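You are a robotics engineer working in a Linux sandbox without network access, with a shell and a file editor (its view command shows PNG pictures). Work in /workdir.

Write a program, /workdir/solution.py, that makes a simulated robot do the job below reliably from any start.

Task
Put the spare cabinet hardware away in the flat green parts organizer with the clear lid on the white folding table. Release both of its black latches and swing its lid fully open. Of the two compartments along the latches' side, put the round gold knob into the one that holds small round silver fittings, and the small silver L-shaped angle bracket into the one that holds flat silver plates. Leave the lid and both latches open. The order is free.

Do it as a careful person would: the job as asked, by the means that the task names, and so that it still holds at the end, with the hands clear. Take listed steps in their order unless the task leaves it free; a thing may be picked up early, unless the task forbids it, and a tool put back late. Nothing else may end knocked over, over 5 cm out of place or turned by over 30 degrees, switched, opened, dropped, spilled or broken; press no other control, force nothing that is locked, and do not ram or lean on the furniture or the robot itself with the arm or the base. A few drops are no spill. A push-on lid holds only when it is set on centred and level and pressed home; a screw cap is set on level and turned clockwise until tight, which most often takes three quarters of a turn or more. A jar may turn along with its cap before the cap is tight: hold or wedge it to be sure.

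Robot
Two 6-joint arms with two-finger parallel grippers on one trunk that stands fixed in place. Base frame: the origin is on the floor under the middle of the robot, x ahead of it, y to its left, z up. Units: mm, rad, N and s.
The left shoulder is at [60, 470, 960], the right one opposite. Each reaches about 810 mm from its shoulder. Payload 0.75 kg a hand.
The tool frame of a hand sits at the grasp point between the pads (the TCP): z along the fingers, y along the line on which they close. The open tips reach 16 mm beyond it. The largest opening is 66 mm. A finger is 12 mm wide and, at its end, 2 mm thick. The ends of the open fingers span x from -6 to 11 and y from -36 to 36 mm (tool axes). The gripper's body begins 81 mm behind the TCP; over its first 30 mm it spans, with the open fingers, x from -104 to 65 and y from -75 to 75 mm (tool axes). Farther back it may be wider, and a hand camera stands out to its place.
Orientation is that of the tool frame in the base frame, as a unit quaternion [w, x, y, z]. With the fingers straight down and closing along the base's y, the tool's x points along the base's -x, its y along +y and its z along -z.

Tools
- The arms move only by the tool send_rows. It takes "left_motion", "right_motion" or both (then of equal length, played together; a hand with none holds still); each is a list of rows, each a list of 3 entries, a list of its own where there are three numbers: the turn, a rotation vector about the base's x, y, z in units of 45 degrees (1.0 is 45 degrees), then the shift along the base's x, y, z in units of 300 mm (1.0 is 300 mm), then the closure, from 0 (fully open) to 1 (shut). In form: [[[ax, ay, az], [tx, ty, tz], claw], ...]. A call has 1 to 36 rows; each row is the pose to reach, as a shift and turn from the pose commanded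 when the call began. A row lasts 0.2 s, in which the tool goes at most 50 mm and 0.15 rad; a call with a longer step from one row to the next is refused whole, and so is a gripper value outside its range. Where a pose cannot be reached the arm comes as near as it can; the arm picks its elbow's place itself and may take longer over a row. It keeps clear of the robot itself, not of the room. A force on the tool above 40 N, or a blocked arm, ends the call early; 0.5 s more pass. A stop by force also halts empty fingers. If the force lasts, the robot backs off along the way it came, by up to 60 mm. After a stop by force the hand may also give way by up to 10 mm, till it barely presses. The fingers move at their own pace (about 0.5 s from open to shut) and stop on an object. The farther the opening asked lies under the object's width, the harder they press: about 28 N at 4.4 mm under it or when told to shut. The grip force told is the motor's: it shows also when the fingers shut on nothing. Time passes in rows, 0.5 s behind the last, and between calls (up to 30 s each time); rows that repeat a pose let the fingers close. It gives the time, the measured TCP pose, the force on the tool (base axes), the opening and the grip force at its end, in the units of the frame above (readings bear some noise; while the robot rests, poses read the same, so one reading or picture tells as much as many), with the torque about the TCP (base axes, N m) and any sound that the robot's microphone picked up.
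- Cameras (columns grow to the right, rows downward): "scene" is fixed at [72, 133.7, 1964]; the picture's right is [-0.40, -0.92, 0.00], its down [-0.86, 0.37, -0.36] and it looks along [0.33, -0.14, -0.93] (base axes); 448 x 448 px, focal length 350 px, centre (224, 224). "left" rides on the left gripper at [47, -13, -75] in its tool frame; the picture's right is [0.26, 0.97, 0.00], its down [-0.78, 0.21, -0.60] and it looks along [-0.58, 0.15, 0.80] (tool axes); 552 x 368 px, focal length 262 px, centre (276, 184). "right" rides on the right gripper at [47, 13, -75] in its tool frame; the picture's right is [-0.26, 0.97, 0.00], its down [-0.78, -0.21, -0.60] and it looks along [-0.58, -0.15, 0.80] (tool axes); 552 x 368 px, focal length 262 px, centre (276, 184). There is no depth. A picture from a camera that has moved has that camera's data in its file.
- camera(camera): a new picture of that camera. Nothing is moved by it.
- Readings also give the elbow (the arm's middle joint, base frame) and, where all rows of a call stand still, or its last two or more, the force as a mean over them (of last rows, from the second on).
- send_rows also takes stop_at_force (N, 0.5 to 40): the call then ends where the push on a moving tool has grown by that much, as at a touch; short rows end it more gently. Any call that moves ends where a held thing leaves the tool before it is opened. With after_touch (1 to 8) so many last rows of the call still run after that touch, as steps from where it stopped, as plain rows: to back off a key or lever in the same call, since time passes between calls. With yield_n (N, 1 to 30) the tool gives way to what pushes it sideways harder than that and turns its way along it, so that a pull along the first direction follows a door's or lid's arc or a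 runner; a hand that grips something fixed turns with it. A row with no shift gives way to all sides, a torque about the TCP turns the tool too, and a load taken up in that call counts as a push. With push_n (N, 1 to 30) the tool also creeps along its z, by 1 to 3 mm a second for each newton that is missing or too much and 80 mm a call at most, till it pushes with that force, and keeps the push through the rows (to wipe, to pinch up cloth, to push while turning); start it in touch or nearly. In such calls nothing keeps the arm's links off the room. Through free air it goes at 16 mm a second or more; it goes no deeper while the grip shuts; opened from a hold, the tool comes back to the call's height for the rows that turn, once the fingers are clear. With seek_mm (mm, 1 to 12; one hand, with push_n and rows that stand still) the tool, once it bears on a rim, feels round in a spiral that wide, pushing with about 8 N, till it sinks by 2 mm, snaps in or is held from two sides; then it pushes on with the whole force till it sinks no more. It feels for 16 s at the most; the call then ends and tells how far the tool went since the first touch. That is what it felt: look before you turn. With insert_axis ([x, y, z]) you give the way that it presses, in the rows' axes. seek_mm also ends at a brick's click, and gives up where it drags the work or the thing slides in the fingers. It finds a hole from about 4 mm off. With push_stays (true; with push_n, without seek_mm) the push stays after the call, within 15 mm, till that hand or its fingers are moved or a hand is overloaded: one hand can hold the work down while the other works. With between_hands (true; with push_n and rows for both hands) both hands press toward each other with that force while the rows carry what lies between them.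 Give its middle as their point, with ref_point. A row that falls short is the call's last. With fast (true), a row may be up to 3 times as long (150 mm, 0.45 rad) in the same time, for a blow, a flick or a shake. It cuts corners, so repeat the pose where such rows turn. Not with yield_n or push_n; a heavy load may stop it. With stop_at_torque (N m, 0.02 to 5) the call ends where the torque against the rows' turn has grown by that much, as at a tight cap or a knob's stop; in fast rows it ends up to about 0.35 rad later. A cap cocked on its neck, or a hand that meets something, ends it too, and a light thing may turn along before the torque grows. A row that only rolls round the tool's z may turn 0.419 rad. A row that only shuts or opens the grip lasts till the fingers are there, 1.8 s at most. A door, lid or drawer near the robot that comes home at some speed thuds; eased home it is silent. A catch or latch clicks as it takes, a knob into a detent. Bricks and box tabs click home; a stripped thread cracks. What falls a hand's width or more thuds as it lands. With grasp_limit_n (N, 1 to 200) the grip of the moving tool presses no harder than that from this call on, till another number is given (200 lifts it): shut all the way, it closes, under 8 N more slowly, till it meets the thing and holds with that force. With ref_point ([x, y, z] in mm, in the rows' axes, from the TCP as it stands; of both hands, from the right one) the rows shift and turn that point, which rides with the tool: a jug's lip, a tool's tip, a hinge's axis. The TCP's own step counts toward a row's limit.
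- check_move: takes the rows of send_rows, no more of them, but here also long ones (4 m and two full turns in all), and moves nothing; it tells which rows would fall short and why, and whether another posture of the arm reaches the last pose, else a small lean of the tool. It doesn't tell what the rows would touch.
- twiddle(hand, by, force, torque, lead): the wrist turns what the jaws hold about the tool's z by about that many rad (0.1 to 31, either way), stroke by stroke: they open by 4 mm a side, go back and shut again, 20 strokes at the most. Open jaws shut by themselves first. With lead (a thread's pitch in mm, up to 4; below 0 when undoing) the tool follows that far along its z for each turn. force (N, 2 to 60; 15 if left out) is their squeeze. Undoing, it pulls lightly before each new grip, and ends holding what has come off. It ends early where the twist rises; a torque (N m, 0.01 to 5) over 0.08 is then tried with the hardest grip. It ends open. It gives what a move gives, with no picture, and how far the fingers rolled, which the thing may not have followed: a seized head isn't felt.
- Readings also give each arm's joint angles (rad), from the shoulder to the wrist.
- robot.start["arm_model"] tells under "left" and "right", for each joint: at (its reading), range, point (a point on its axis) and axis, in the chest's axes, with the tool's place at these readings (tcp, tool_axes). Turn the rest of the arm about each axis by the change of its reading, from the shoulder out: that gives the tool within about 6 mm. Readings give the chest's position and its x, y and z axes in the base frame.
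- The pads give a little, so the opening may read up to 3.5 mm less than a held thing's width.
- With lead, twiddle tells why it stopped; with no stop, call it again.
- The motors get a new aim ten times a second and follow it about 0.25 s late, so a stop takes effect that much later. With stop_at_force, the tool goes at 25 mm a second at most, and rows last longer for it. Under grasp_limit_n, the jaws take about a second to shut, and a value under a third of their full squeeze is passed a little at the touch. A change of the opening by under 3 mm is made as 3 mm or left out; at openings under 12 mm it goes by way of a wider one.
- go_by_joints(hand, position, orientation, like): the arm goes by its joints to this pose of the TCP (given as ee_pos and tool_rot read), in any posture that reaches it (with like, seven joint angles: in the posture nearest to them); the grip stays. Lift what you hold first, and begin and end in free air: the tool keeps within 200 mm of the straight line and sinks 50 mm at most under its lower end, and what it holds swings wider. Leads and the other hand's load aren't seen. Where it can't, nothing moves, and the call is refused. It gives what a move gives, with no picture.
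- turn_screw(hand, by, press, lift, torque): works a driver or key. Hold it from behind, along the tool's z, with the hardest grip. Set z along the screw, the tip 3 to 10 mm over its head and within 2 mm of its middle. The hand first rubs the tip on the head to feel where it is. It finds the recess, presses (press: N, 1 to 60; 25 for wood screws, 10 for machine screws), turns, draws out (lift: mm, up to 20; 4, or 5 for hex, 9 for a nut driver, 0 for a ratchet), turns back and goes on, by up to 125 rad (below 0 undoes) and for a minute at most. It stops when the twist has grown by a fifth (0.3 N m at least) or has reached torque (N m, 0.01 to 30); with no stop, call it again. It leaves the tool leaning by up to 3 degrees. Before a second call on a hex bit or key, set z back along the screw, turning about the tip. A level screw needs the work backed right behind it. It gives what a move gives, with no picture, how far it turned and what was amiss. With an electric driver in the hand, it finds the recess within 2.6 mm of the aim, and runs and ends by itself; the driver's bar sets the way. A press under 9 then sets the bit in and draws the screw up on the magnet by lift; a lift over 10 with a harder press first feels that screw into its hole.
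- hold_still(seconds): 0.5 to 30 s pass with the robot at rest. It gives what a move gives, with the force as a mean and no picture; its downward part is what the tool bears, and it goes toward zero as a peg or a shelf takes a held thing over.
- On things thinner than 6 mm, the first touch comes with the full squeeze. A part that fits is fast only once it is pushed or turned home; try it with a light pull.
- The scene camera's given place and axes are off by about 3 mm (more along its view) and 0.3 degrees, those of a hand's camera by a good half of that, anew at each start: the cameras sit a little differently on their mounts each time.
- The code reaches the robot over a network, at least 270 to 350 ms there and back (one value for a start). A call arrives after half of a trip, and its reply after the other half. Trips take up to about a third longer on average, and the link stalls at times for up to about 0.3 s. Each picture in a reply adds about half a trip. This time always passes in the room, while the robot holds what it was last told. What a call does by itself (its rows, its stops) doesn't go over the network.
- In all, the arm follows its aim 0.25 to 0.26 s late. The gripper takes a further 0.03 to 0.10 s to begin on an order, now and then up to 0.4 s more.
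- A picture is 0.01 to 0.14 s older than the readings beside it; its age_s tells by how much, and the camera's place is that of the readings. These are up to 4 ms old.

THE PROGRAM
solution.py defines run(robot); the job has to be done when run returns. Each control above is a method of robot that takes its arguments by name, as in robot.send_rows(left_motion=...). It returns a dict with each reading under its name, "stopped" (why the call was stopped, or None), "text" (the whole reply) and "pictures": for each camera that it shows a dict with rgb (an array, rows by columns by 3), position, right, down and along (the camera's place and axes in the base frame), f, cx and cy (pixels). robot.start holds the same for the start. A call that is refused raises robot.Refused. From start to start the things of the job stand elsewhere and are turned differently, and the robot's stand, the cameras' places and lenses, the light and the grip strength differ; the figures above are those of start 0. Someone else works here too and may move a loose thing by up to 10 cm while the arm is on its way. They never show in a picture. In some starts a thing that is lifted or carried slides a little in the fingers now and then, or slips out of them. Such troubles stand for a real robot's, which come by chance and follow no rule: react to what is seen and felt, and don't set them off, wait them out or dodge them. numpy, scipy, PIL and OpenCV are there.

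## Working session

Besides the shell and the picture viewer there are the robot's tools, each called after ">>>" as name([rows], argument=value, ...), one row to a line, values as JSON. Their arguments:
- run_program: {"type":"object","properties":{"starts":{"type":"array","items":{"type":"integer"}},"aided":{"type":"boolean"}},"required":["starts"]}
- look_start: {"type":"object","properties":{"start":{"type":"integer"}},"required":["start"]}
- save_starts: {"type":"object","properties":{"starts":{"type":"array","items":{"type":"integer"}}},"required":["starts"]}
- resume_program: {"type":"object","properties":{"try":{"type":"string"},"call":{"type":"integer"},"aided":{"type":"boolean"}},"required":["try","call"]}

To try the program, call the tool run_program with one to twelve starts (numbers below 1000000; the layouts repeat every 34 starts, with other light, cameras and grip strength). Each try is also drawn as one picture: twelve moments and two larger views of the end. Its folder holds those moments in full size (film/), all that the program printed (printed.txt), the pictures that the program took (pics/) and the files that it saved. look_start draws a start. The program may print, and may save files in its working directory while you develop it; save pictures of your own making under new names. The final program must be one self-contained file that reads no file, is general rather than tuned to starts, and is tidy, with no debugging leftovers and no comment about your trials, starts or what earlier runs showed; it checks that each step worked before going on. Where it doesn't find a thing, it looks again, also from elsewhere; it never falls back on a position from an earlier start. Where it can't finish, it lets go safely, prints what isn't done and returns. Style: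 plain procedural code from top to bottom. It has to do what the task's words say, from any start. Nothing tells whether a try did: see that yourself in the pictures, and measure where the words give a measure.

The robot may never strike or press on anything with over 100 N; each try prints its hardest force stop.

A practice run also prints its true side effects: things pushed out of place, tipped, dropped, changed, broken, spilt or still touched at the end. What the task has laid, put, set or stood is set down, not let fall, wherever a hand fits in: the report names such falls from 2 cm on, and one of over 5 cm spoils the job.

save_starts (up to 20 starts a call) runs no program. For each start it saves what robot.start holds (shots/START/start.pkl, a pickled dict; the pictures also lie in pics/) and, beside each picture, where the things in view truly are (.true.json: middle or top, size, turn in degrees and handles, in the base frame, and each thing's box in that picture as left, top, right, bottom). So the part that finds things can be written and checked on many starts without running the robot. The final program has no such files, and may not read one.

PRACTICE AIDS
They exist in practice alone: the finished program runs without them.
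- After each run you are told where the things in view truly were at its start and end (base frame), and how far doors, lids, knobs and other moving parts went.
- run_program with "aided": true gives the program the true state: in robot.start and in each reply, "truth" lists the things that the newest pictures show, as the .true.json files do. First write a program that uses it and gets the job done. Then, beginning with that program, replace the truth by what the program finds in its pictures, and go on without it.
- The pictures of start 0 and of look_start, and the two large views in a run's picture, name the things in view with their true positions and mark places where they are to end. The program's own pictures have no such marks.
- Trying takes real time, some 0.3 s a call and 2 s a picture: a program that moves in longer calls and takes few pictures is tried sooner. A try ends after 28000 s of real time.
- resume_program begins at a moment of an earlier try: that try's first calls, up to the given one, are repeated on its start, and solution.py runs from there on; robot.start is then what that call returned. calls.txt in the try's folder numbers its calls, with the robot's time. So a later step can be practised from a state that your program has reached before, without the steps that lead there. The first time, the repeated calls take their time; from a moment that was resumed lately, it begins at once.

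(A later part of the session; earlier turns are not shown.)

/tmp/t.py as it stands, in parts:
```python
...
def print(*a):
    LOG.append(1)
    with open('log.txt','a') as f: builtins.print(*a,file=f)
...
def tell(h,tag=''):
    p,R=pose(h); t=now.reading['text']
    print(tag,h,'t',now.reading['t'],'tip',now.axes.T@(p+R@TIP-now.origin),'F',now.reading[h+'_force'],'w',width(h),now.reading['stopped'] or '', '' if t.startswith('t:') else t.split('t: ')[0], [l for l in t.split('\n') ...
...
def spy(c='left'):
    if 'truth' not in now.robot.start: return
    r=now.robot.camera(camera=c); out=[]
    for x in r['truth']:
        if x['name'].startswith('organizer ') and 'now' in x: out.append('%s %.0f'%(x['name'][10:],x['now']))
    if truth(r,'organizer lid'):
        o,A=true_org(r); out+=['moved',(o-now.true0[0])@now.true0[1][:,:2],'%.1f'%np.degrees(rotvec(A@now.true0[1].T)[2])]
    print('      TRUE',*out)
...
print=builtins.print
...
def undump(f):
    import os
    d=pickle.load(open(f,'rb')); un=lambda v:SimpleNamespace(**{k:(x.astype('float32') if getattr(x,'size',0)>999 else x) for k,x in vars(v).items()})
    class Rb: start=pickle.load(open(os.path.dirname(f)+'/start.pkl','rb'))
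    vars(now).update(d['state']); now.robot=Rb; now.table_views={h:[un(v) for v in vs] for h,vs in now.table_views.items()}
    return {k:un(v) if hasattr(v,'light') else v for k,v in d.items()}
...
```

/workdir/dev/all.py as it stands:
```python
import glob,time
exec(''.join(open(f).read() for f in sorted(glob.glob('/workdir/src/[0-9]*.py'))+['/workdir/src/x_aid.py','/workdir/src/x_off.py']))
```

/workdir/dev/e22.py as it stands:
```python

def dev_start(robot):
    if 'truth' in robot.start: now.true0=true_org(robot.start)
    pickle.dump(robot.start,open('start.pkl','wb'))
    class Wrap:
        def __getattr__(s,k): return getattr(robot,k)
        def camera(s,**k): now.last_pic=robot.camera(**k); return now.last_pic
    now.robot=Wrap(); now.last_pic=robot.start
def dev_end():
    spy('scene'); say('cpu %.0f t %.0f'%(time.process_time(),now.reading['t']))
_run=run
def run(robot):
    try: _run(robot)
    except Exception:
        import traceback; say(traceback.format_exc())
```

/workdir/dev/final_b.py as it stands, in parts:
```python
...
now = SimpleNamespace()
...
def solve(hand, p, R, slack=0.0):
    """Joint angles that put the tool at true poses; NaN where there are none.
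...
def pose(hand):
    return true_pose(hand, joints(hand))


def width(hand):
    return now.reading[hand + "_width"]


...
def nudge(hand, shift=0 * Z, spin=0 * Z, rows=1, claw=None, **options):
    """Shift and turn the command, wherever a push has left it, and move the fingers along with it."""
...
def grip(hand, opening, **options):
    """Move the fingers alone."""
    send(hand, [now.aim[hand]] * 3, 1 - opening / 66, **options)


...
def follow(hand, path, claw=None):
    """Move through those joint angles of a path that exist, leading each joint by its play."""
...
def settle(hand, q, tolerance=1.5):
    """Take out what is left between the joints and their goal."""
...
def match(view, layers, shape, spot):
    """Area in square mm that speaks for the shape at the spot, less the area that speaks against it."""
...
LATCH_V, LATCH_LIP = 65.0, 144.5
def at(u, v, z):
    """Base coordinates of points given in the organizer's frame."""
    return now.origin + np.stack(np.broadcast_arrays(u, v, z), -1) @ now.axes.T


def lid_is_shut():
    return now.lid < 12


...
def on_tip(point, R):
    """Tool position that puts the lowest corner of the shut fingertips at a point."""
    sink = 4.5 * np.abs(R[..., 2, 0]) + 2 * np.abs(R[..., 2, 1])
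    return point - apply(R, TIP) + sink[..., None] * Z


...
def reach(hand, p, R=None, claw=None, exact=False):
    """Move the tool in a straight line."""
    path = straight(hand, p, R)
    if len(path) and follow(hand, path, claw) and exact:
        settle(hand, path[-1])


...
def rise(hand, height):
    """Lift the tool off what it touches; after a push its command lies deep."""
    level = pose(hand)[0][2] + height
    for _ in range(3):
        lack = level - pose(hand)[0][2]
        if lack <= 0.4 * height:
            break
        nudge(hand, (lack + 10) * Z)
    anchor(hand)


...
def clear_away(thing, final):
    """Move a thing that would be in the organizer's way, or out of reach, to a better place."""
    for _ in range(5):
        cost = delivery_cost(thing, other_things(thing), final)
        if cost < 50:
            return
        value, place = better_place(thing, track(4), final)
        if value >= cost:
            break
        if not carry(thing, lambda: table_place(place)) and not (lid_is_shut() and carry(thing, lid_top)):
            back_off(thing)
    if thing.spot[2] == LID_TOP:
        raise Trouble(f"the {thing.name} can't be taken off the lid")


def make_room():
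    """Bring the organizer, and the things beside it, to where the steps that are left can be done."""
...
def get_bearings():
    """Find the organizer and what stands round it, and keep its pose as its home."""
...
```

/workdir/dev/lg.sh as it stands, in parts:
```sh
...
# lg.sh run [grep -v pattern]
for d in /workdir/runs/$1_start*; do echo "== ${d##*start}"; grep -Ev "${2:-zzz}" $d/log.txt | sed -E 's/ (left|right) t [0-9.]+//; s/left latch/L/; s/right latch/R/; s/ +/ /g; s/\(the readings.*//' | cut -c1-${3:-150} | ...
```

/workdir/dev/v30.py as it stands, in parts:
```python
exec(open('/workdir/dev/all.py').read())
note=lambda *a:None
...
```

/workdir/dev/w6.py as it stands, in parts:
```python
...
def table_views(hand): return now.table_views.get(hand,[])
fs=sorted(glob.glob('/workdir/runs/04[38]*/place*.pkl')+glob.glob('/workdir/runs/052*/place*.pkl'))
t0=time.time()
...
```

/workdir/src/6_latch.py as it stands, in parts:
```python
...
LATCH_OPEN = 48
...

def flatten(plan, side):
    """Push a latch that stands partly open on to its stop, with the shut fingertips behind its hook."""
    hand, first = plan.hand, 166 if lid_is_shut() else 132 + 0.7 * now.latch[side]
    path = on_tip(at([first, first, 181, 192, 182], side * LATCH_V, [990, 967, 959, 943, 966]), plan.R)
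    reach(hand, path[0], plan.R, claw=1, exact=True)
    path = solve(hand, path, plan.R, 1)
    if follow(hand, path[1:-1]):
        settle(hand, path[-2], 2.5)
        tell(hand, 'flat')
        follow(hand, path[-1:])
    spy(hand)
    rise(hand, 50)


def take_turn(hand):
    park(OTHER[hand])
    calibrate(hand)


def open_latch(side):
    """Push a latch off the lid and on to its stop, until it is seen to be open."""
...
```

```bash
cd /workdir; cp -r src dev/src_054; python - <<'E'
s=open('src/6_latch.py').read()
a=s.index('def flatten('); b=s.index('def take_turn(')
new='''def pry(plan, side):
    """Open the hand between the case and a partly open latch, which pushes the latch on to its stop.

    The fingertips go in only as deep as the gap lets them, and deeper for a second push.
    """
    hand, angle = plan.hand, now.latch[side]

    def tip(u, z):
        return solve(hand, on_tip(at(u, side * LATCH_V, z), plan.R), plan.R, 1)

    # Each push: the fingertips' u going in, their height, their u when open, and the opening.
    pushes = [(174, 947, 179, 26) if lid_is_shut() else (168, 944, 172, 38)]
    if angle < LATCH_OPEN:
        pushes.insert(0, (164 if lid_is_shut() else min(132 + 0.9 * angle, 164), 965, 176, 30))
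    reach(hand, on_tip(at(pushes[0][0], side * LATCH_V, 990), plan.R), plan.R, claw=1, exact=True)
    for u, z, middle, opening in pushes:
        if not follow(hand, tip([u], z)):
            break
        settle(hand, tip(u, z), 2.5)
        tell(hand, 'in')
        follow(hand, tip(np.linspace(u, middle, 4)[1:], z), 1 - opening / 66)
        tell(hand, 'pried')
        spy(hand)
        follow(hand, tip([middle - 4], z), 1)
    rise(hand, 50)
    spy(hand)


'''
s=s[:a]+new+s[b:]
s=s.replace('flatten(plan, side)','pry(plan, side)')
open('src/6_latch.py','w').write(s)
E
cat dev/e22.py > dev/e30.py; cat >> dev/e30.py <<'E'

def do_job():
    get_bearings()
    make_room()
    for side in (1,-1): open_latch(side)
def set_back(): pass
E
sed -n 130,175p src/6_latch.py; ./mk e30
```

```text
def take_turn(hand):
    park(OTHER[hand])
    calibrate(hand)


def open_latch(side):
    """Push a latch off the lid and on to its stop, until it is seen to be open."""
    leans, force, pushes, misses = [6.5, 7.5, 5.5, 8, 6.5, 5, 7], 13, 0, 0
    for _ in range(12):
        plan = best_of(plan_spread(hand, side, misses) for hand in HANDS)
        if plan is None:
            make_room()
            continue
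        note('spread', side, plan.hand, plan.cost, tilt_of(plan.R))
        take_turn(plan.hand)
        if over_latch(plan, side, 0) is None:
            track(12)
            misses += 1
            continue
        if now.latch[side] > 10 or not lid_is_shut():
            pry(plan, side)
            see_latch(plan, side, 60)
            pushes += 1
        elif leans:
            force = np.clip(force + (3 if spread(plan, side, leans.pop(0), force) else -3), 8, 19).item()
            see_latch(plan, side, 45)
        if pushes and now.latch[side] >= 60 - 8 * pushes:
            return
    raise Trouble("a latch doesn't open")


def check_latches(closely):
    """Push open again any latch that has been brushed; a hand's camera tells that better than the scene's."""
    view = track(4)
    for side, angle in [(side, latch_angle(view, side, now.latch[side])) for side in now.latch]:
        note('check latch', side, angle)
        if angle is not None and angle < LATCH_OPEN:
            now.latch[side] = angle
        plan = best_of(plan_spread(hand, side) for hand in HANDS)
        if plan is not None and (closely or now.latch[side] < LATCH_OPEN):
            with suppress(Trouble):
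                take_turn(plan.hand)
                see_latch(plan, side, 55)
        if now.latch[side] < LATCH_OPEN:
            open_latch(side)
```

```bash
cd /workdir; echo "def clear_away(*a): pass" >> dev/e30.py; ./mk e30
```

```text
(no output)
```

>>> run_program(starts=[2056,2061,2063,2062], aided=true)

```text
start 2056: the program ran to its end; ended at 167 s after 97 calls; force stops 0; side effects: organizer was pushed out of place; picture: runs/055_start2056/film.png
truly, at the start (base frame, mm): organizer left latch middle [571.0, 92.0, 957.0], turned to 0.0 degrees (shut 0.0, open 60.0); organizer right latch middle [441.0, 82.0, 957.0], turned to 0.0 degrees (shut 0.0, open 60.0); organizer lid middle [519.0, -70.0, 970.0], turned to -0.0 degrees (shut 0.0, open 105.0); brass cabinet knob middle [437.0, 180.0, 893.0], turned -3.0 degrees; organizer's front right compartment top [456.0, -1.0, 884.0], turned -173.0 degrees; angle bracket middle [488.0, 138.0, 900.0], turned 66.0 degrees; impact driver middle [480.0, -350.0, 1018.0], turned 10.0 degrees; impact driver direction switch middle [491.0, -352.0, 1039.0], slid to 0.0 (shut 0.0, open 7.0); green parts cup middle [420.0, 410.0, 935.0], turned -90.0 degrees; twist drill bit middle [400.0, -520.0, 884.0], turned -90.0 degrees; cam fitting middle [435.0, 425.0, 890.0], turned -93.0 degrees; impact driver chuck middle [559.0, -336.0, 1071.0], turned to 0.0 degrees (shut 0.0, open 360.0); carpenter pencil middle [417.0, 330.0, 883.0], turned 0.0 degrees; impact driver battery middle [485.0, -349.0, 908.0], turned 10.0 degrees; plinth clip pack middle [500.0, 540.0, 896.0], turned 0.0 degrees; impact driver battery release catch middle [544.0, -339.0, 908.0], turned to -0.0 degrees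 (shut 0.0, open 14.0)
truly, at the end (base frame, mm): organizer left latch middle [569.0, 172.0, 941.0], turned to 60.0 degrees (shut 0.0, open 60.0); organizer right latch middle [439.0, 175.0, 941.0], turned to 60.0 degrees (shut 0.0, open 60.0); organizer lid middle [500.0, -12.0, 970.0], turned to -0.0 degrees (shut 0.0, open 105.0); brass cabinet knob middle [437.0, 180.0, 893.0], turned -3.0 degrees; organizer's front right compartment top [445.0, 63.0, 884.0], turned -179.0 degrees; angle bracket middle [486.0, 171.0, 900.0], turned 88.0 degrees; organizer's front left compartment top [559.0, 61.0, 884.0], turned -179.0 degrees; hinge mounting plate middle [585.0, 91.0, 889.0], turned 177.0 degrees; hinge mounting plate middle [536.0, 91.0, 889.0], turned 179.0 degrees; hinge leaflet middle [626.0, 224.0, 880.0], its own corners [[552.0, 280.0, 880.0], [551.0, 170.0, 880.0], [701.0, 169.0, 880.0], [702.0, 279.0, 881.0]], 100% lying open; cam fitting middle [468.0, 92.0, 890.0], turned -175.0 degrees; hinge mounting plate middle [533.0, 29.0, 889.0], turned 178.0 degrees; hinge mounting plate middle [582.0, 26.0, 889.0], turned -177.0 degrees; hinge pack middle [590.0, 302.0, 893.0], turned 1.0 degrees; cup hinge middle [450.0, 250.0, 888.0], turned -30.0 degrees; hinge pack middle [610.0, 325.0, 919.0], turned 9.0 degrees
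truly, parts that move: organizer left latch turns from 0 (shut) to 60 (open) degrees: 0 at the start, 0 to 60 on the way, 60 at the end; organizer right latch turns from 0 (shut) to 60 (open) degrees: 0 at the start, 0 to 60 on the way, 60 at the end; organizer lid turns from 0 (shut) to 105 (open) degrees: -0 at the start, -0 to -0 on the way, -0 at the end; impact driver direction switch slides from 0 (shut) to 7 (open) mm: 0 at the start, 0 to 0 on the way, 0 at the end; impact driver chuck turns from 0 (shut) to 360 (open) degrees: 0 at the start, 0 to 0 on the way, 0 at the end; impact driver battery release catch turns from 0 (shut) to 14 (open) degrees: -0 at the start, -0 to -0 on the way, -0 at the end
Not done: the knob isn't put away.
Not done: the bracket isn't put away.
Not done: the lid isn't fully open.
Not done: the organizer isn't back in its place.
cpu 43 t 165

start 2061: the program ran to its end; ended at 158 s after 96 calls; force stops 1, the hardest at 40 N; side effects: none; picture: runs/055_start2061/film.png
truly, at the start (base frame, mm): organizer left latch middle [556.0, 70.0, 957.0], turned to 0.0 degrees (shut 0.0, open 60.0); organizer right latch middle [426.0, 79.0, 957.0], turned to 0.0 degrees (shut 0.0, open 60.0); organizer lid middle [480.0, -83.0, 970.0], turned to -0.0 degrees (shut 0.0, open 105.0); brass cabinet knob middle [513.0, 168.0, 893.0], turned -27.0 degrees; organizer's front right compartment top [428.0, -5.0, 884.0], turned 178.0 degrees; angle bracket middle [454.0, 129.0, 900.0], turned -143.0 degrees; organizer's front left compartment top [542.0, -13.0, 884.0], turned 178.0 degrees; impact driver middle [480.0, -350.0, 1018.0], turned 10.0 degrees; impact driver direction switch middle [491.0, -352.0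, 1039.0], slid to 0.0 (shut 0.0, open 7.0); green parts cup middle [420.0, 410.0, 935.0], turned -90.0 degrees; cam fitting middle [405.0, 425.0, 890.0], turned -95.0 degrees; twist drill bit middle [400.0, -520.0, 884.0], turned -90.0 degrees; cam fitting middle [404.0, 396.0, 890.0], turned -88.0 degrees; cam fitting middle [435.0, 425.0, 890.0], turned -93.0 degrees; impact driver chuck middle [559.0, -336.0, 1071.0], turned to 0.0 degrees (shut 0.0, open 360.0); cam fitting middle [436.0, 394.0, 890.0], turned -93.0 degrees
truly, at the end (base frame, mm): organizer left latch middle [509.0, 138.0, 941.0], turned to 60.0 degrees (shut 0.0, open 60.0); organizer right latch middle [380.0, 124.0, 941.0], turned to 60.0 degrees (shut 0.0, open 60.0); organizer lid middle [463.0, -54.0, 970.0], turned to -0.0 degrees (shut 0.0, open 105.0); brass cabinet knob middle [513.0, 168.0, 893.0], turned -27.0 degrees; organizer's front right compartment top [399.0, 14.0, 884.0], turned -172.0 degrees; angle bracket middle [454.0, 140.0, 900.0], turned -159.0 degrees; organizer's front left compartment top [513.0, 26.0, 884.0], turned -172.0 degrees; hinge mounting plate middle [536.0, 59.0, 889.0], turned -174.0 degrees; hinge mounting plate middle [487.0, 50.0, 889.0], turned -169.0 degrees; cam fitting middle [418.0, 55.0, 890.0], turned -169.0 degrees; cup hinge middle [450.0, 250.0, 888.0], turned -30.0 degrees; hinge mounting plate middle [541.0, -6.0, 889.0], turned -170.0 degrees; hinge mounting plate middle [492.0, -10.0, 889.0], turned -175.0 degrees; cam fitting middle [373.0, 55.0, 890.0], turned 176.0 degrees; hinge leaflet middle [626.0, 225.0, 880.0], its own corners [[551.0, 280.0, 880.0], [552.0, 170.0, 880.0], [702.0, 170.0, 880.0], [701.0, 280.0, 881.0]], 100%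 lying open; cam fitting middle [425.0, -14.0, 890.0], turned -177.0 degrees
truly, parts that move: organizer left latch turns from 0 (shut) to 60 (open) degrees: 0 at the start, 0 to 60 on the way, 60 at the end; organizer right latch turns from 0 (shut) to 60 (open) degrees: 0 at the start, 0 to 60 on the way, 60 at the end; organizer lid turns from 0 (shut) to 105 (open) degrees: -0 at the start, -0 to -0 on the way, -0 at the end; impact driver direction switch slides from 0 (shut) to 7 (open) mm: 0 at the start, 0 to 0 on the way, 0 at the end; impact driver chuck turns from 0 (shut) to 360 (open) degrees: 0 at the start, 0 to 0 on the way, 0 at the end; impact driver battery release catch turns from 0 (shut) to 14 (open) degrees: -0 at the start, -0 to -0 on the way, -0 at the end
Not done: the knob isn't put away.
Not done: the bracket isn't put away.
Not done: the lid isn't fully open.
cpu 41 t 156

start 2063: the program ran to its end; ended at 111 s after 74 calls; force stops 1, the hardest at 45 N; side effects: none; picture: runs/055_start2063/film.png
truly, at the start (base frame, mm): organizer left latch middle [209.0, -91.0, 957.0], turned to 0.0 degrees (shut 0.0, open 60.0); organizer right latch middle [223.0, -220.0, 957.0], turned to 0.0 degrees (shut 0.0, open 60.0); organizer lid middle [373.0, -138.0, 970.0], turned to -0.0 degrees (shut 0.0, open 105.0); brass cabinet knob middle [407.0, 74.0, 893.0], turned -51.0 degrees; organizer's front right compartment top [306.0, -203.0, 884.0], turned -82.0 degrees; angle bracket middle [273.0, 60.0, 900.0], turned -145.0 degrees; organizer's front left compartment top [293.0, -90.0, 884.0], turned -82.0 degrees; impact driver middle [380.0, -450.0, 1018.0], turned 10.0 degrees; impact driver chuck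 middle [459.0, -436.0, 1071.0], turned to 0.0 degrees (shut 0.0, open 360.0); impact driver battery middle [385.0, -449.0, 908.0], turned 10.0 degrees; green parts cup middle [320.0, 310.0, 935.0], turned -90.0 degrees; plinth clip pack middle [400.0, 440.0, 896.0], turned 0.0 degrees; impact driver battery release catch middle [444.0, -439.0, 908.0], turned to -0.0 degrees (shut 0.0, open 14.0); cam fitting middle [305.0, 325.0, 890.0], turned -95.0 degrees; lid middle [550.0, -640.0, 1120.0], turned -90.0 degrees; cam fitting middle [335.0, 325.0, 890.0], turned -93.0 degrees
truly, at the end (base frame, mm): organizer left latch middle [197.0, -92.0, 941.0], turned to 60.0 degrees (shut 0.0, open 60.0); organizer right latch middle [216.0, -220.0, 944.0], turned to 53.7 degrees (shut 0.0, open 60.0); organizer lid middle [389.0, -131.0, 972.0], turned to 0.4 degrees (shut 0.0, open 105.0); brass cabinet knob middle [407.0, 74.0, 893.0], turned -51.0 degrees; organizer's front right compartment top [323.0, -197.0, 884.0], turned -80.0 degrees; angle bracket middle [273.0, 60.0, 900.0], turned -145.0 degrees; organizer's front left compartment top [308.0, -84.0, 884.0], turned -80.0 degrees; hinge mounting plate middle [269.0, -65.0, 889.0], turned -82.0 degrees; hinge mounting plate middle [277.0, -113.0, 889.0], turned -82.0 degrees; hinge mounting plate middle [333.0, -56.0, 889.0], turned -78.0 degrees; hinge mounting plate middle [341.0, -104.0, 889.0], turned -82.0 degrees; cam fitting middle [292.0, -227.0, 890.0], turned -83.0 degrees; parts organizer middle [387.0, -131.0, 916.0], turned -82.0 degrees; cam fitting middle [351.0, -219.0, 890.0], turned -81.0 degrees; door damper middle [424.0, -64.0, 891.0], turned -80.0 degrees; fluted dowel middle [436.0, -159.0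, 889.0], turned -78.0 degrees
truly, parts that move: organizer left latch turns from 0 (shut) to 60 (open) degrees: 0 at the start, 0 to 60 on the way, 60 at the end; organizer right latch turns from 0 (shut) to 60 (open) degrees: 0 at the start, 0 to 60 on the way, 53.7 at the end; organizer lid turns from 0 (shut) to 105 (open) degrees: -0 at the start, -0 to 0.4 on the way, 0.4 at the end; impact driver chuck turns from 0 (shut) to 360 (open) degrees: 0 at the start, 0 to 0 on the way, 0 at the end; impact driver battery release catch turns from 0 (shut) to 14 (open) degrees: -0 at the start, -0 to -0 on the way, -0 at the end
Not done: the knob isn't put away.
Not done: the bracket isn't put away.
Not done: the lid isn't fully open.
cpu 20 t 109

start 2062: the program ran to its end; ended at 175 s after 104 calls; force stops 0; side effects: none; picture: runs/055_start2062/film.png
truly, at the start (base frame, mm): organizer left latch middle [459.0, -210.0, 957.0], turned to 0.0 degrees (shut 0.0, open 60.0); organizer right latch middle [588.0, -192.0, 957.0], turned to 0.0 degrees (shut 0.0, open 60.0); organizer lid middle [501.0, -45.0, 970.0], turned to -0.0 degrees (shut 0.0, open 105.0); brass cabinet knob middle [544.0, 229.0, 893.0], turned -97.0 degrees; angle bracket middle [431.0, 207.0, 900.0], turned -24.0 degrees; organizer's front left compartment top [455.0, -126.0, 884.0], turned 10.0 degrees; green parts cup middle [470.0, 460.0, 935.0], turned -90.0 degrees; impact driver middle [530.0, -300.0, 1018.0], turned 10.0 degrees; twist drill bit middle [450.0, -470.0, 884.0], turned -90.0 degrees; cam fitting middle [485.0, 475.0, 890.0], turned -93.0 degrees; cam fitting middle [486.0, 444.0, 890.0], turned -93.0 degrees; carpenter pencil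 middle [467.0, 380.0, 883.0], turned 0.0 degrees; impact driver chuck middle [609.0, -286.0, 1071.0], turned to 0.0 degrees (shut 0.0, open 360.0); cup hinge middle [500.0, 300.0, 888.0], turned -30.0 degrees; impact driver battery middle [535.0, -299.0, 908.0], turned 10.0 degrees; plinth clip pack middle [550.0, 590.0, 896.0], turned 0.0 degrees
truly, at the end (base frame, mm): organizer left latch middle [350.0, -212.0, 941.0], turned to 60.0 degrees (shut 0.0, open 60.0); organizer right latch middle [476.0, -247.0, 942.0], turned to 56.3 degrees (shut 0.0, open 60.0); organizer lid middle [464.0, -52.0, 971.0], turned to 0.3 degrees (shut 0.0, open 105.0); brass cabinet knob middle [544.0, 229.0, 893.0], turned -97.0 degrees; organizer's front right compartment top [498.0, -139.0, 884.0], turned -14.0 degrees; angle bracket middle [431.0, 207.0, 900.0], turned -24.0 degrees; organizer's front left compartment top [389.0, -107.0, 884.0], turned -14.0 degrees; hinge mounting plate middle [354.0, -132.0, 889.0], turned -15.0 degrees; hinge mounting plate middle [402.0, -144.0, 889.0], turned -13.0 degrees; cam fitting middle [468.0, -161.0, 890.0], turned -10.0 degrees; impact driver middle [530.0, -300.0, 1018.0], turned 10.0 degrees; hinge mounting plate middle [372.0, -70.0, 889.0], turned -11.0 degrees; hinge mounting plate middle [419.0, -84.0, 889.0], turned -17.0 degrees; impact driver direction switch middle [541.0, -302.0, 1039.0], slid to 0.0 (shut 0.0, open 7.0); cam fitting middle [513.0, -175.0, 890.0], turned -17.0 degrees; cam fitting middle [483.0, -102.0, 890.0], turned -19.0 degrees
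truly, parts that move: organizer left latch turns from 0 (shut) to 60 (open) degrees: 0 at the start, 0 to 60 on the way, 60 at the end; organizer right latch turns from 0 (shut) to 60 (open) degrees: 0 at the start, 0 to 60 on the way, 56.3 at the end; organizer lid turns from 0 (shut) to 105 (open) degrees: -0 at the start, -0 to 0.3 on the way, 0.3 at the end; impact driver chuck turns from 0 (shut) to 360 (open) degrees: 0 at the start, 0 to 0 on the way, 0 at the end; impact driver battery release catch turns from 0 (shut) to 14 (open) degrees: -0 at the start, -0 to -0 on the way, -0 at the end; impact driver direction switch slides from 0 (shut) to 7 (open) mm: 0 at the start, 0 to 0 on the way, 0 at the end; impact driver trigger slides from 0 (shut) to 8 (open) mm: -0 at the start, -0 to -0 on the way, -0 at the end
Not done: the knob isn't put away.
Not done: the bracket isn't put away.
Not done: the lid isn't fully open.
cpu 30 t 172
```

```bash
cd /workdir; for d in runs/055_*; do echo == $d; grep -E "^in |^pried|TRUE|spread| latch -?1|Setback" $d/log.txt | sed -E 's/ (left|right) t [0-9.]+//; s/left latch/L/; s/right latch/R/; s/ +/ /g; s/lid -?0//' | cut -c1-110| awk '/^ TRUE/{printf " |%s", substr($0,6); next}{printf "\n%s",$0}'; echo; done
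```

```text
== runs/055_start2056
 | L 0 R 0  moved [20.6 25. ] -5.1
 spread 1 left 13.17 21.14 | L 0 R 28  moved [17.3 21.6] -5.7
 latch 1 35.00
 spread 1 left 8.24 16.52
in tip [162.7 62.2 967.9] F [-12.6, 14.7, 3.7] w 0.0 
pried tip [169.8 66.7 966.5] F [13.4, -17.7, 7.1] w 29.4  | L 0 R 60  moved [36.9 30.9] -11.5
in tip [174. 64.7 949.1] F [12.8, -12.0, 7.7] w 0.0 
pried tip [173.8 64.9 950.7] F [13.4, -18.5, 6.8] w 12.5  | L 0 R 60  moved [41. 31.6] -11.5 | L 0 R 60  moved [41. 31.6] -11.5
 latch 1 60.00
 spread -1 left 25.73 40.51 | L 26 R 60  moved [38.3 28.7] -12.6
 latch -1 30.00
 spread -1 left 23.03 35.61
in tip [165.1 -66.4 969.7] F [-15.1, 15.6, -0.3] w 0.0 
pried tip [170.9 -65. 967.8] F [15.5, -15.4, 5.3] w 29.6  | L 60 R 60  moved [55.7 14.3] -6.9
in tip [173.6 -66.2 951.3] F [15.7, -11.7, 5.9] w 0.0 
pried tip [173.1 -63.8 952.2] F [14.9, -15.4, 4.4] w 6.2  | L 60 R 60  moved [58.9 15.3] -5.7 | L 60 R 60  moved [58.9 15.3] -5.7
 latch -1 60.00 | L 60 R 60  moved [58.9 15.3] -5.7
== runs/055_start2061
 | L 0 R 0  moved [16.8 27.9] 9.1
 spread 1 left 12.93 21.14 | L 0 R 28  moved [14.9 26.8] 9.1
 latch 1 30.00
 spread 1 left 8.34 16.52
in tip [164.6 63.4 965.6] F [3.1, -7.3, 18.1] w 0.0 
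pried tip [175.4 65.6 960.6] F [12.1, -17.9, 2.6] w 30.0  | L 0 R 60  moved [22. 34.5] 4.6
in tip [171.7 64.9 962.1] F [6.7, -15.4, 23.6] w 5.7 
pried tip [174.8 65.9 951.6] F [12.6, -20.0, 8.1] w 26.2  | L 0 R 60  moved [12.4 28. ] 5.7 | L -0 R 60  moved [16.5 25.9] 6.3
 latch 1 60.00
 spread -1 left 25.12 40.51 | L 29 R 60  moved [20.7 23.6] 5.7
 latch -1 30.00
 spread -1 left 20.44 35.61
in tip [165.1 -65. 967. ] F [7.5, -8.1, -0.9] w 0.0 
pried tip [175.8 -65.2 959.6] F [14.3, -17.7, 1.8] w 30.0  | L 60 R 60  moved [41.2 13.1] 11.5
in tip [174.2 -67.3 958.7] F [1.7, -3.7, 24.1] w 5.7 
pried tip [176.3 -66.2 952. ] F [15.5, -16.2, 6.4] w 25.9  | L 60 R 60  moved [29.7 15.8] 9.1 | L 60 R 60  moved [24.3 19.2] 9.8
 latch -1 60.00 | L 60 R 60  moved [28.3 19.4] 9.8
== runs/055_start2062
 | L 0 R 0  moved [-39.6 -38.6] -12.1 | L 0 R 0  moved [-34.8 -29.2] -20.7
 spread 1 right 12.95 25.90 | L 0 R 27  moved [-32.8 -28.9] -20.8
 latch 1 30.00
 spread 1 right 11.89 25.90
in tip [163.4 65. 968.7] F [-8.0, -7.0, -7.2] w 0.0 
pried tip [176.2 65.8 960.7] F [14.8, 14.3, 2.0] w 30.0  | L 0 R 60  moved [ -9.3 -28.1] -24.9
in tip [173.2 63.8 951.4] F [3.1, 9.1, 16.1] w 0.0 
pried tip [173.3 63.1 951.9] F [12.9, 15.5, 5.8] w 9.7  | L 0 R 60  moved [ -2.3 -24.9] -26.7 | L 0 R 60  moved [ -2.3 -24.9] -26.7
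 latch 1 60.00
 spread -1 right 4.89 7.00 | L 27 R 60  moved [ -5.7 -23.8] -27.2
 latch -1 30.00
 spread -1 right 1.73 7.00
in tip [164.3 -64.5 963.2] F [2.9, 1.3, 9.5] w 0.0 
pried tip [172.9 -66.8 965.5] F [14.5, 16.2, 6.3] w 29.5  | L 60 R 56  moved [ 0.1 -36. ] -24.3
in tip [172.8 -66.1 947.1] F [11.2, 11.0, 3.5] w 0.0 
pried tip [174.8 -64.9 949.8] F [12.5, 16.3, 5.9] w 15.2  | L 60 R 56  moved [ 0.7 -39.1] -24.3 | L 60 R 56  moved [ 0.7 -39.1] -24.3
 latch -1 60.00 | L 60 R 56  moved [ 0.7 -39.1] -24.3
== runs/055_start2063

 spread 1 right 2.50 7.00 | L 0 R 28  moved [-3.3 -2.7] 0.0
 latch 1 30.00
 spread 1 right 1.76 7.00
in tip [164.6 64.5 963.5] F [2.2, 0.6, 6.4] w 0.0 
pried tip [175.6 64.9 963.9] F [9.2, 12.1, 2.1] w 30.0  | L 0 R 60  moved [-10.5 -3.9] 0.0 | L 0 R 54  moved [-18.7 -3.4] 0.6
 latch 1 60.00
 spread -1 right 4.92 7.00 | L 30 R 54  moved [-21.8 -5.6] 0.0
 latch -1 30.00
 spread -1 right 1.77 7.00
in tip [162.7 -65.5 963.9] F [-1.8, -0.4, -7.2] w 0.0 
pried tip [169.2 -63.7 965.8] F [11.9, 15.3, 7.5] w 29.5  | L 60 R 54  moved [-20. -6.2] 0.6
in tip [172.5 -65.4 947.5] F [9.5, 19.1, 8.6] w 0.0 
pried tip [173.6 -64.4 950.7] F [10.4, 14.3, 7.4] w 14.8  | L 60 R 54  moved [-17.3 -7. ] 1.1 | L 60 R 54  moved [-17.3 -7. ] 1.1
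 latch -1 60.00 | L 60 R 54  moved [-17.3 -7. ] 1.1
```

```bash
cd /workdir; for d in runs/055_start2056 runs/055_start2062; do echo == $d; grep -E "^set|^pressed|^open|^lever|^shut|TRUE|sight" $d/log.txt | sed -E 's/ (left|right) t [0-9.]+//; s/left latch/L/; s/right latch/R/; s/ +/ /g; s/lid -?0//' | cut -c1-130; done; sed -n 70,101p src/6_latch.py
```

```text
== runs/055_start2056
 sight right [0.91] [-0.1 0.3 -0. 0.4 -0.4 -0.1 0.6 0.3 0. -0.1 -0.1 -0. ]
 TRUE L 0 R 0  moved [20.6 25. ] -5.1
 sight left [0.92] [ 0.2 -0. -0.1 0.9 -0.5 -1.1 0.2 -0.4 0.2 -0. 0.1 -0.2]
 sight left [0.93] [ 0. -0.2 -0.1 0.2 0.1 0. -0.1 0.1 0.1 0.3 -0.5 0.1]
set 6.9 tip [128.3 66.3 980.5] F [12.8, -20.7, 6.5] w 12.6 
pressed 5.0 tip [128.2 65.9 980.1] F [5.6, -11.8, 17.0] w 12.2 
open 6.9 tip [130.8 64.1 981. ] F [6.4, -15.4, 21.3] w 22.3 
open 5.4 tip [137.1 62.7 981.3] F [10.6, -18.3, 20.1] w 37.2 
open 4.9 tip [142.7 62.3 982.4] F [11.0, -20.1, 20.3] w 48.6 
 TRUE L 0 R 28  moved [17.3 21.6] -5.7
shut 6.7 tip [165.8 64.3 979.9] F [12.0, -18.6, 8.2] w 0.0 
 sight left [0.24, 0.57, 0.4] [-0.5 0. -0.3 -0.8 -0.9 -0.2 -0. -0.5 -0. 0. 2.9 -1.4]
 sight left [0.72] [ 0.4 0. -0.1 0.5 -0.3 -0.6 0.2 -0. -0. -1.1 0.2 -1.5]
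 TRUE L 0 R 60  moved [36.9 30.9] -11.5
 TRUE L 0 R 60  moved [41. 31.6] -11.5
 TRUE L 0 R 60  moved [41. 31.6] -11.5
 sight left [0.59, 0.75, 0.99] [ 0. -0.1 0.1 0.5 0.6 0.3 -0.1 0.1 0.2 0.4 -0.8 0.3]
 sight left [0.92] [ 0.1 0.3 0.2 -0.3 0.3 -0.1 0.1 -0. -0.2 -0.3 0.1 0. ]
set 6.7 tip [128.6 -64. 981.8] F [-15.4, 16.6, -3.1] w 13.3 
pressed 6.5 tip [127.5 -67.1 981.2] F [6.3, -10.2, 17.7] w 12.4 
open 6.1 tip [129.4 -68.7 982.2] F [12.2, -14.5, 18.3] w 22.3 
open 5.3 tip [135.5 -69.3 982.8] F [11.6, -14.9, 18.1] w 37.2 
open 4.9 tip [140. -69.9 982.5] F [14.0, -17.5, 18.6] w 47.9 
 TRUE L 26 R 60  moved [38.3 28.7] -12.6
shut 6.4 tip [159.8 -66.9 980.4] F [13.6, -18.3, 9.3] w 0.0 
 sight left [0.58, 0.7, 0.81] [-1.2 0.2 0.1 -1.2 -0.4 0.5 -0.3 -0.6 -0. 1.7 2.9 2. ]
 sight left [0.88] [ 0. -0.5 -0.3 0.2 0.2 0.2 0. -0. 0.4 -0.1 0.1 -0. ]
 TRUE L 60 R 60  moved [55.7 14.3] -6.9
 TRUE L 60 R 60  moved [58.9 15.3] -5.7
 TRUE L 60 R 60  moved [58.9 15.3] -5.7
 sight left [0.74, 0.83, 0.94] [ 0.2 0.1 0.2 0.5 0.6 0.4 0. 0.2 0.1 -0.2 -0.8 0.1]
 TRUE L 60 R 60  moved [58.9 15.3] -5.7
== runs/055_start2062
 sight right [0.86] [ 0.1 -0.5 -0.3 0.7 -0.1 -0.1 -0.3 -0.2 0.3 0.1 0. 0. ]
 TRUE L 0 R 0  moved [-39.6 -38.6] -12.1
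 sight left [0.91] [-0.4 -0.5 -0.2 -0.6 -0.4 1.4 -0.4 0.6 -0. 0.1 -0.1 0.2]
 TRUE L 0 R 0  moved [-34.8 -29.2] -20.7
 sight right [0.86] [-0.1 0.2 0.2 0.5 0.4 -0.1 0. -0. -0.1 -0.1 0.2 -0.1]
set 6.6 tip [128.1 64.8 981.6] F [18.8, 17.8, 8.2] w 13.2 
pressed 5.0 tip [128.7 65.5 981.2] F [9.8, 12.6, 19.0] w 12.7 
open 6.0 tip [127.8 65.9 982.4] F [14.8, 18.8, 24.0] w 22.4 
open 5.8 tip [133.8 65.5 982.5] F [15.7, 19.0, 23.4] w 38.2 
open 5.0 tip [141.6 65.7 982.2] F [15.4, 19.8, 23.5] w 49.2 
 TRUE L 0 R 27  moved [-32.8 -28.9] -20.8
shut 7.7 tip [165.8 61.2 980. ] F [14.2, 18.8, 11.1] w 0.0 
 sight right [0.64, 0.8, 0.79] [ 0.9 0.2 -0.1 1.1 -0.7 -0.5 0.1 0.7 0. -0.3 -3.6 -2. ]
 sight right [0.81] [ 0. -0.2 -0.1 -0. 0. -0. 0. 0. 0.2 -0. -0.2 -0. ]
 TRUE L 0 R 60  moved [ -9.3 -28.1] -24.9
 TRUE L 0 R 60  moved [ -2.3 -24.9] -26.7
 TRUE L 0 R 60  moved [ -2.3 -24.9] -26.7
 sight right [0.73, 0.77, 0.85] [ 0. -0.1 0.1 0.1 0.5 -0.3 -0.1 -0.1 0.2 0.6 0.6 -0.1]
 sight right [0.71] [-0. 0.1 0.1 -0.1 0. 0. 0. -0. -0.1 -0.1 0.2 0. ]
set 7.1 tip [129.3 -65.9 981.4] F [-3.8, -4.9, -8.3] w 12.8 
pressed 4.6 tip [126.1 -65. 977.8] F [10.6, 11.4, 19.3] w 12.2 
open 5.9 tip [128.3 -64.4 979.3] F [11.6, 15.2, 27.1] w 22.6 
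open 6.0 tip [133.7 -64.7 978.9] F [13.9, 15.9, 25.0] w 37.1 
open 5.1 tip [139.9 -64.7 978.8] F [16.2, 17.8, 24.4] w 48.6 
 TRUE L 27 R 60  moved [ -5.7 -23.8] -27.2
shut 8.2 tip [165. -67.6 978. ] F [13.5, 17.2, 6.1] w 0.0 
 sight right [0.59, 0.72, 0.64] [-0.1 0.1 -0.1 -0. -0.7 0.4 0.2 0.2 -0.1 -1. -1.2 1.2]
 sight right [0.77] [-0. -0.3 -0.2 -0. 0.2 -0. 0. 0. 0.3 -0.2 -0.1 -0.1]
 TRUE L 60 R 56  moved [ 0.1 -36. ] -24.3
 TRUE L 60 R 56  moved [ 0.7 -39.1] -24.3
 TRUE L 60 R 56  moved [ 0.7 -39.1] -24.3
 sight right [0.6, 0.64, 0.77] [-0.1 0.1 0.1 0.3 -0. 0. -0. -0.1 -0.1 0.1 0.6 -0.1]
 TRUE L 60 R 56  moved [ 0.7 -39.1] -24.3
def spread(plan, side, lean, force):
    """Bear on the lid with one finger and push the latch off with the other by opening the hand.

    Returns False if the force's limit has ended it.
    """
    hand, axis = plan.hand, np.cross(plan.way, Z)
    reach(hand, behind_lip(side, plan.way, plan.R) + 5 * Z, plan.R, claw=1 - 13 / 66, exact=True)
    tell(hand, 'set %.1f' % lean_of(plan))
    done = nudge(hand, rows=7, **pressing(force))
    tell(hand, 'pressed %.1f' % lean_of(plan))
    for _ in range(3):
        if done and abs(lean - lean_of(plan)) > 0.6:
            spin = np.radians(np.clip(2 * (lean - lean_of(plan)), -4, 5)) * axis
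            done = nudge(hand, spin=spin, rows=3, **pressing(force))
            tell(hand, 'lean %.1f' % lean_of(plan))
    for opening, shift in ((26, 5), (37, 7), (48, 8)):
        if done:
            spin = np.radians(np.clip(lean - 0.06 * (opening - 26) - lean_of(plan), -2, 2)) * axis
            done = nudge(hand, shift * plan.way, spin, 3, 1 - opening / 66, **pressing(force))
            tell(hand, 'open %.1f' % lean_of(plan))
    spy(hand)
    for _ in range(4):
        if done and width(hand) < 44:
            done = nudge(hand, np.cross(0.12 * axis, 15 * (plan.way + Z)), 0.12 * axis, 3, **pressing(force))
            tell(hand, 'lever %.1f' % lean_of(plan))
    # The outer fingertip may be caught under the hook: shutting the hand toward it sets it free.
    nudge(hand, rows=3, **pressing(3))
    nudge(hand, (width(hand) / 2 - 2) * plan.way + 14 * Z, rows=6, claw=1)
    tell(hand, 'shut %.1f' % lean_of(plan))
    rise(hand, 60)
    return done
```

```bash
cd /workdir; python - <<'E'
s=open('src/6_latch.py').read()
a=s.index('def pry('); b=s.index('def take_turn(')
new='''def pry(plan, side):
    """Open the hand between the case and a partly open latch, as deep as the gap lets the fingertips in."""
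    hand, angle = plan.hand, now.latch[side]
    if angle < 40:
        entry, middle, level, opening = 164 if lid_is_shut() else min(132 + 0.9 * angle, 164), 174, 966, 24
    else:
        entry, middle, level, opening = (174, 177, 953, 28) if lid_is_shut() else (168, 172, 944, 36)
    points = on_tip(at([entry, entry, middle], side * LATCH_V, [990, level, level]), plan.R)
    reach(hand, points[0], plan.R, claw=1, exact=True)
    path = solve(hand, points, plan.R, 1)
    if follow(hand, path[1:2]):
        settle(hand, path[1], 2.5)
        tell(hand, 'in')
        follow(hand, path[2:], 1 - opening / 66)
        tell(hand, 'pried')
        spy(hand)
        grip(hand, max(width(hand) - 10, 0))
    rise(hand, 50)
    spy(hand)


'''
s=s[:a]+new+s[b:]
old=s[s.index("    # The outer fingertip may be caught"):s.index("    tell(hand, 'shut")]
s=s.replace(old,'''    level = pose(hand)[0][2]
    for _ in range(4):
        if pose(hand)[0][2] < level + 1.5:
            nudge(hand, 9 * Z)
            tell(hand, 'eased')
    # The outer fingertip may be caught under the hook: shutting the hand toward it sets it free.
    nudge(hand, (width(hand) / 2 - 2) * plan.way + 6 * Z, rows=6, claw=1)
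''')
s=s.replace('''    rise(hand, 60)
    return done''','''    rise(hand, 60)
    spy(hand)
    return done''')
s=s.replace('''    """Push open again any latch that has been brushed; a hand's camera tells that better than the scene's."""''',
'''    """Push open again any latch that has been brushed; `closely`, each one, as a few degrees can't be seen."""''')
s=s.replace('''        if now.latch[side] < LATCH_OPEN:
            open_latch(side)''','''        if now.latch[side] < LATCH_OPEN or closely and plan is not None:
            open_latch(side)''')
open('src/6_latch.py','w').write(s)
E
cat > dev/p19.py <<'E'
exec(open('/workdir/dev/all.py').read())
note=lambda *a:None
import sys,re
for f in sorted(glob.glob('/workdir/runs/0[45]*/log.txt')):
    L=open(f).read().split('\n'); out=[l.split('better place ')[1] for l in L if 'better place' in l]
    if out:
        d=undump(sorted(glob.glob(f.replace('log.txt','place*.pkl')))[0]) if glob.glob(f.replace('log.txt','place*.pkl')) else None
        st=int(f.split('start')[1].split('/')[0])
        res=[]
        for o in out:
            m=re.match(r'(\w+) (\S+) \[(.*)\]',o)
            if m and d and now.cup is not None: p=np.array(m[3].split(),float); res.append('%s %.0f (%d,%d)'%(m[1][0],float(m[2]),*(p[:2]-now.cup[:2])))
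            else: res.append(o[:14])
        print(f.split('/')[-2][:3],st%34,'edge',now.edge,*res,sep=' | ')
E
export OMP_NUM_THREADS=1; python dev/p19.py | sort -t'|' -k2,2n | cut -c1-170
```

```text
042 | 1 | edge | 286.0 | b 45 (183,13) | b 20 (183,13)
043 | 3 | edge | 306.0 | k 44 (36,-207) | b 60 (261,-507) | b 75 (291,-507) | b 72 (291,-507) | b 78 (291,-537)
048 | 3 | edge | 306.0 | b 50 (6,-192) | b 25 (6,-192) | b 49 (-9,-222)
052 | 3 | edge | 288.0 | b 19 (-15,-193)
052 | 3 | edge | 298.0 | b 22 (-7,-203)
048 | 5 | edge | 288.0 | k 16 (164,2)
042 | 11 | edge | 234.0 | k 20 (137,19) | b 44 (212,79)
043 | 13 | edge | 282.0 | k 39 (-43,-353)
041 | 14 | edge | 286.0 | k 10 (153,8) | b 47 (108,-186)
043 | 14 | edge | 294.0 | k 12 (155,28) | b 22 (5,-212)
052 | 16 | edge | 336.0 | b 27 (113,-156) | k 43 (128,69) | k 18 (128,69)
054 | 16 | edge | 348.0 | b 44 (172,79) | b 32 (157,64) | b 31 (157,64) | b 31 (157,64)
041 | 17 | edge | 328.0 | k 15 (155,12) | b 27 (-25,-197)
042 | 17 | edge | 328.0 | k 15 (155,12)
054 | 21 | edge | 334.0 | k 12 (-12,-210) | b 36 (182,14) | b 27 (182,59)
048 | 24 | edge | 334.0 | k 88 (-24,-810) | k 34 (80,-900) | b 28 (170,44)
043 | 26 | edge | 242.0 | k 22 (148,3) | b 48 (208,-11)
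048 | 26 | edge | 242.0 | k 22 (148,3) | b 58 (103,-221) | b 51 (208,48)
052 | 26 | edge | 242.0 | k 21 (162,1) | b 45 (207,61)
043 | 28 | edge | 386.0 | k 44 (169,-8) | b 65 (199,97) | b 67 (199,97)
043 | 30 | edge | 278.0 | b 19 (105,-177)
043 | 31 | edge | 394.0 | b 28 (-13,-183) | k 39 (152,72) | k 16 (152,27)
043 | 32 | edge | 292.0 | b 50 (177,30) | b 25 (177,30)
```

```bash
cd /workdir; ls; ls src dev | head -150; wc -l src/*; cat mk mkfinal
```

```text
dev
mk
mkfinal
pics
runs
shots
solution.py
src
start0
dev:
8_carry_draft.py
a.txt
a0.txt
a1.txt
all.py
ba1.py
base.py
chk.py
e12.py
e13.py
e14.py
e15.py
e16.py
e17.py
e18.py
e21.py
e22.py
e23.py
e24.py
e25.py
e26.py
e27.py
e28.py
e29.py
e30.py
final_a.py
final_b.py
fits.pkl
kin.py
lg.sh
lg2.sh
m.png
m2.png
mont.py
mot.py
old_lift.py
p1.py
p10.py
p11.py
p12.py
p13.py
p14.py
p15.py
p16.py
p17.py
p18.py
p19.py
p2.py
p3.py
p4.py
p5.py
p6.py
p7.py
p8.py
p9.py
pm.py
ps0.pkl
ps1.pkl
ps11.pkl
ps13.pkl
ps15.pkl
ps16.pkl
ps17.pkl
ps2.pkl
ps21.pkl
ps22.pkl
ps24.pkl
ps25.pkl
ps26.pkl
ps27.pkl
ps28.pkl
ps3.pkl
ps31.pkl
ps4.pkl
ps5.pkl
ps7.pkl
ps8.pkl
ps9.pkl
r1.py
sheet.py
sheet0.png
sheet1.png
sheet2.png
src_031
src_048
src_054
t1.py
t2.py
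t3.py
t4.py
t5.py
t6.py
tab.py
v1.py
v10.py
v11.py
v12.py
v13.py
v14.py
v15.py
v16.py
v17.py
v18.py
v19.py
v2.py
v20.py
v21.py
v22.py
v3.py
v30.py
v4.py
v5.py
v6.py
v7.py
v8.py
v9.py
w1.py
w2.py
w3.py
w4.py
w5.py
w6.py
z.png
z0.png
zoom.py

src:
1_core.py
2_see.py
3_plan.py
4_act.py
5_look.py
6_latch.py
7_lid.py
8_carry.py
9a_room.py
9b_main.py
x_aid.py
x_off.py
   356 src/1_core.py
   308 src/2_see.py
   144 src/3_plan.py
    49 src/4_act.py
   151 src/5_look.py
   173 src/6_latch.py
   204 src/7_lid.py
   286 src/8_carry.py
   357 src/9a_room.py
   160 src/9b_main.py
    68 src/x_aid.py
    56 src/x_off.py
  2312 total
#!/bin/bash
cd /workdir; cat src/[0-9]*.py src/x_aid.py dev/$1.py > solution.py; python -c "import ast;ast.parse(open('/workdir/solution.py').read())"
#!/usr/bin/env python3
"""Build solution.py from src/[0-9]*.py without the development calls."""
import ast, glob, re, sys
DEV = {'tell','note','spy','dump','dump_latch','dump_spot','dev_start','dev_end','dev_trace'}
text = ''.join(open(f).read() for f in sorted(glob.glob('/workdir/src/[0-9]*.py')))
drop = set()
for n in ast.walk(ast.parse(text)):
    if isinstance(n, ast.Expr) and isinstance(n.value, ast.Call) and getattr(n.value.func, 'id', '') in DEV:
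        drop |= set(range(n.lineno, n.end_lineno + 1))
text = ''.join(l for i, l in enumerate(text.splitlines(True), 1) if i not in drop)
text = re.sub(r'\bsay\(', 'print(', text)
ast.parse(text)
open(sys.argv[1] if len(sys.argv) > 1 else '/workdir/solution.py', 'w').write(text)
print(len(text.splitlines()), 'lines; longest', max(map(len, text.splitlines())))
```

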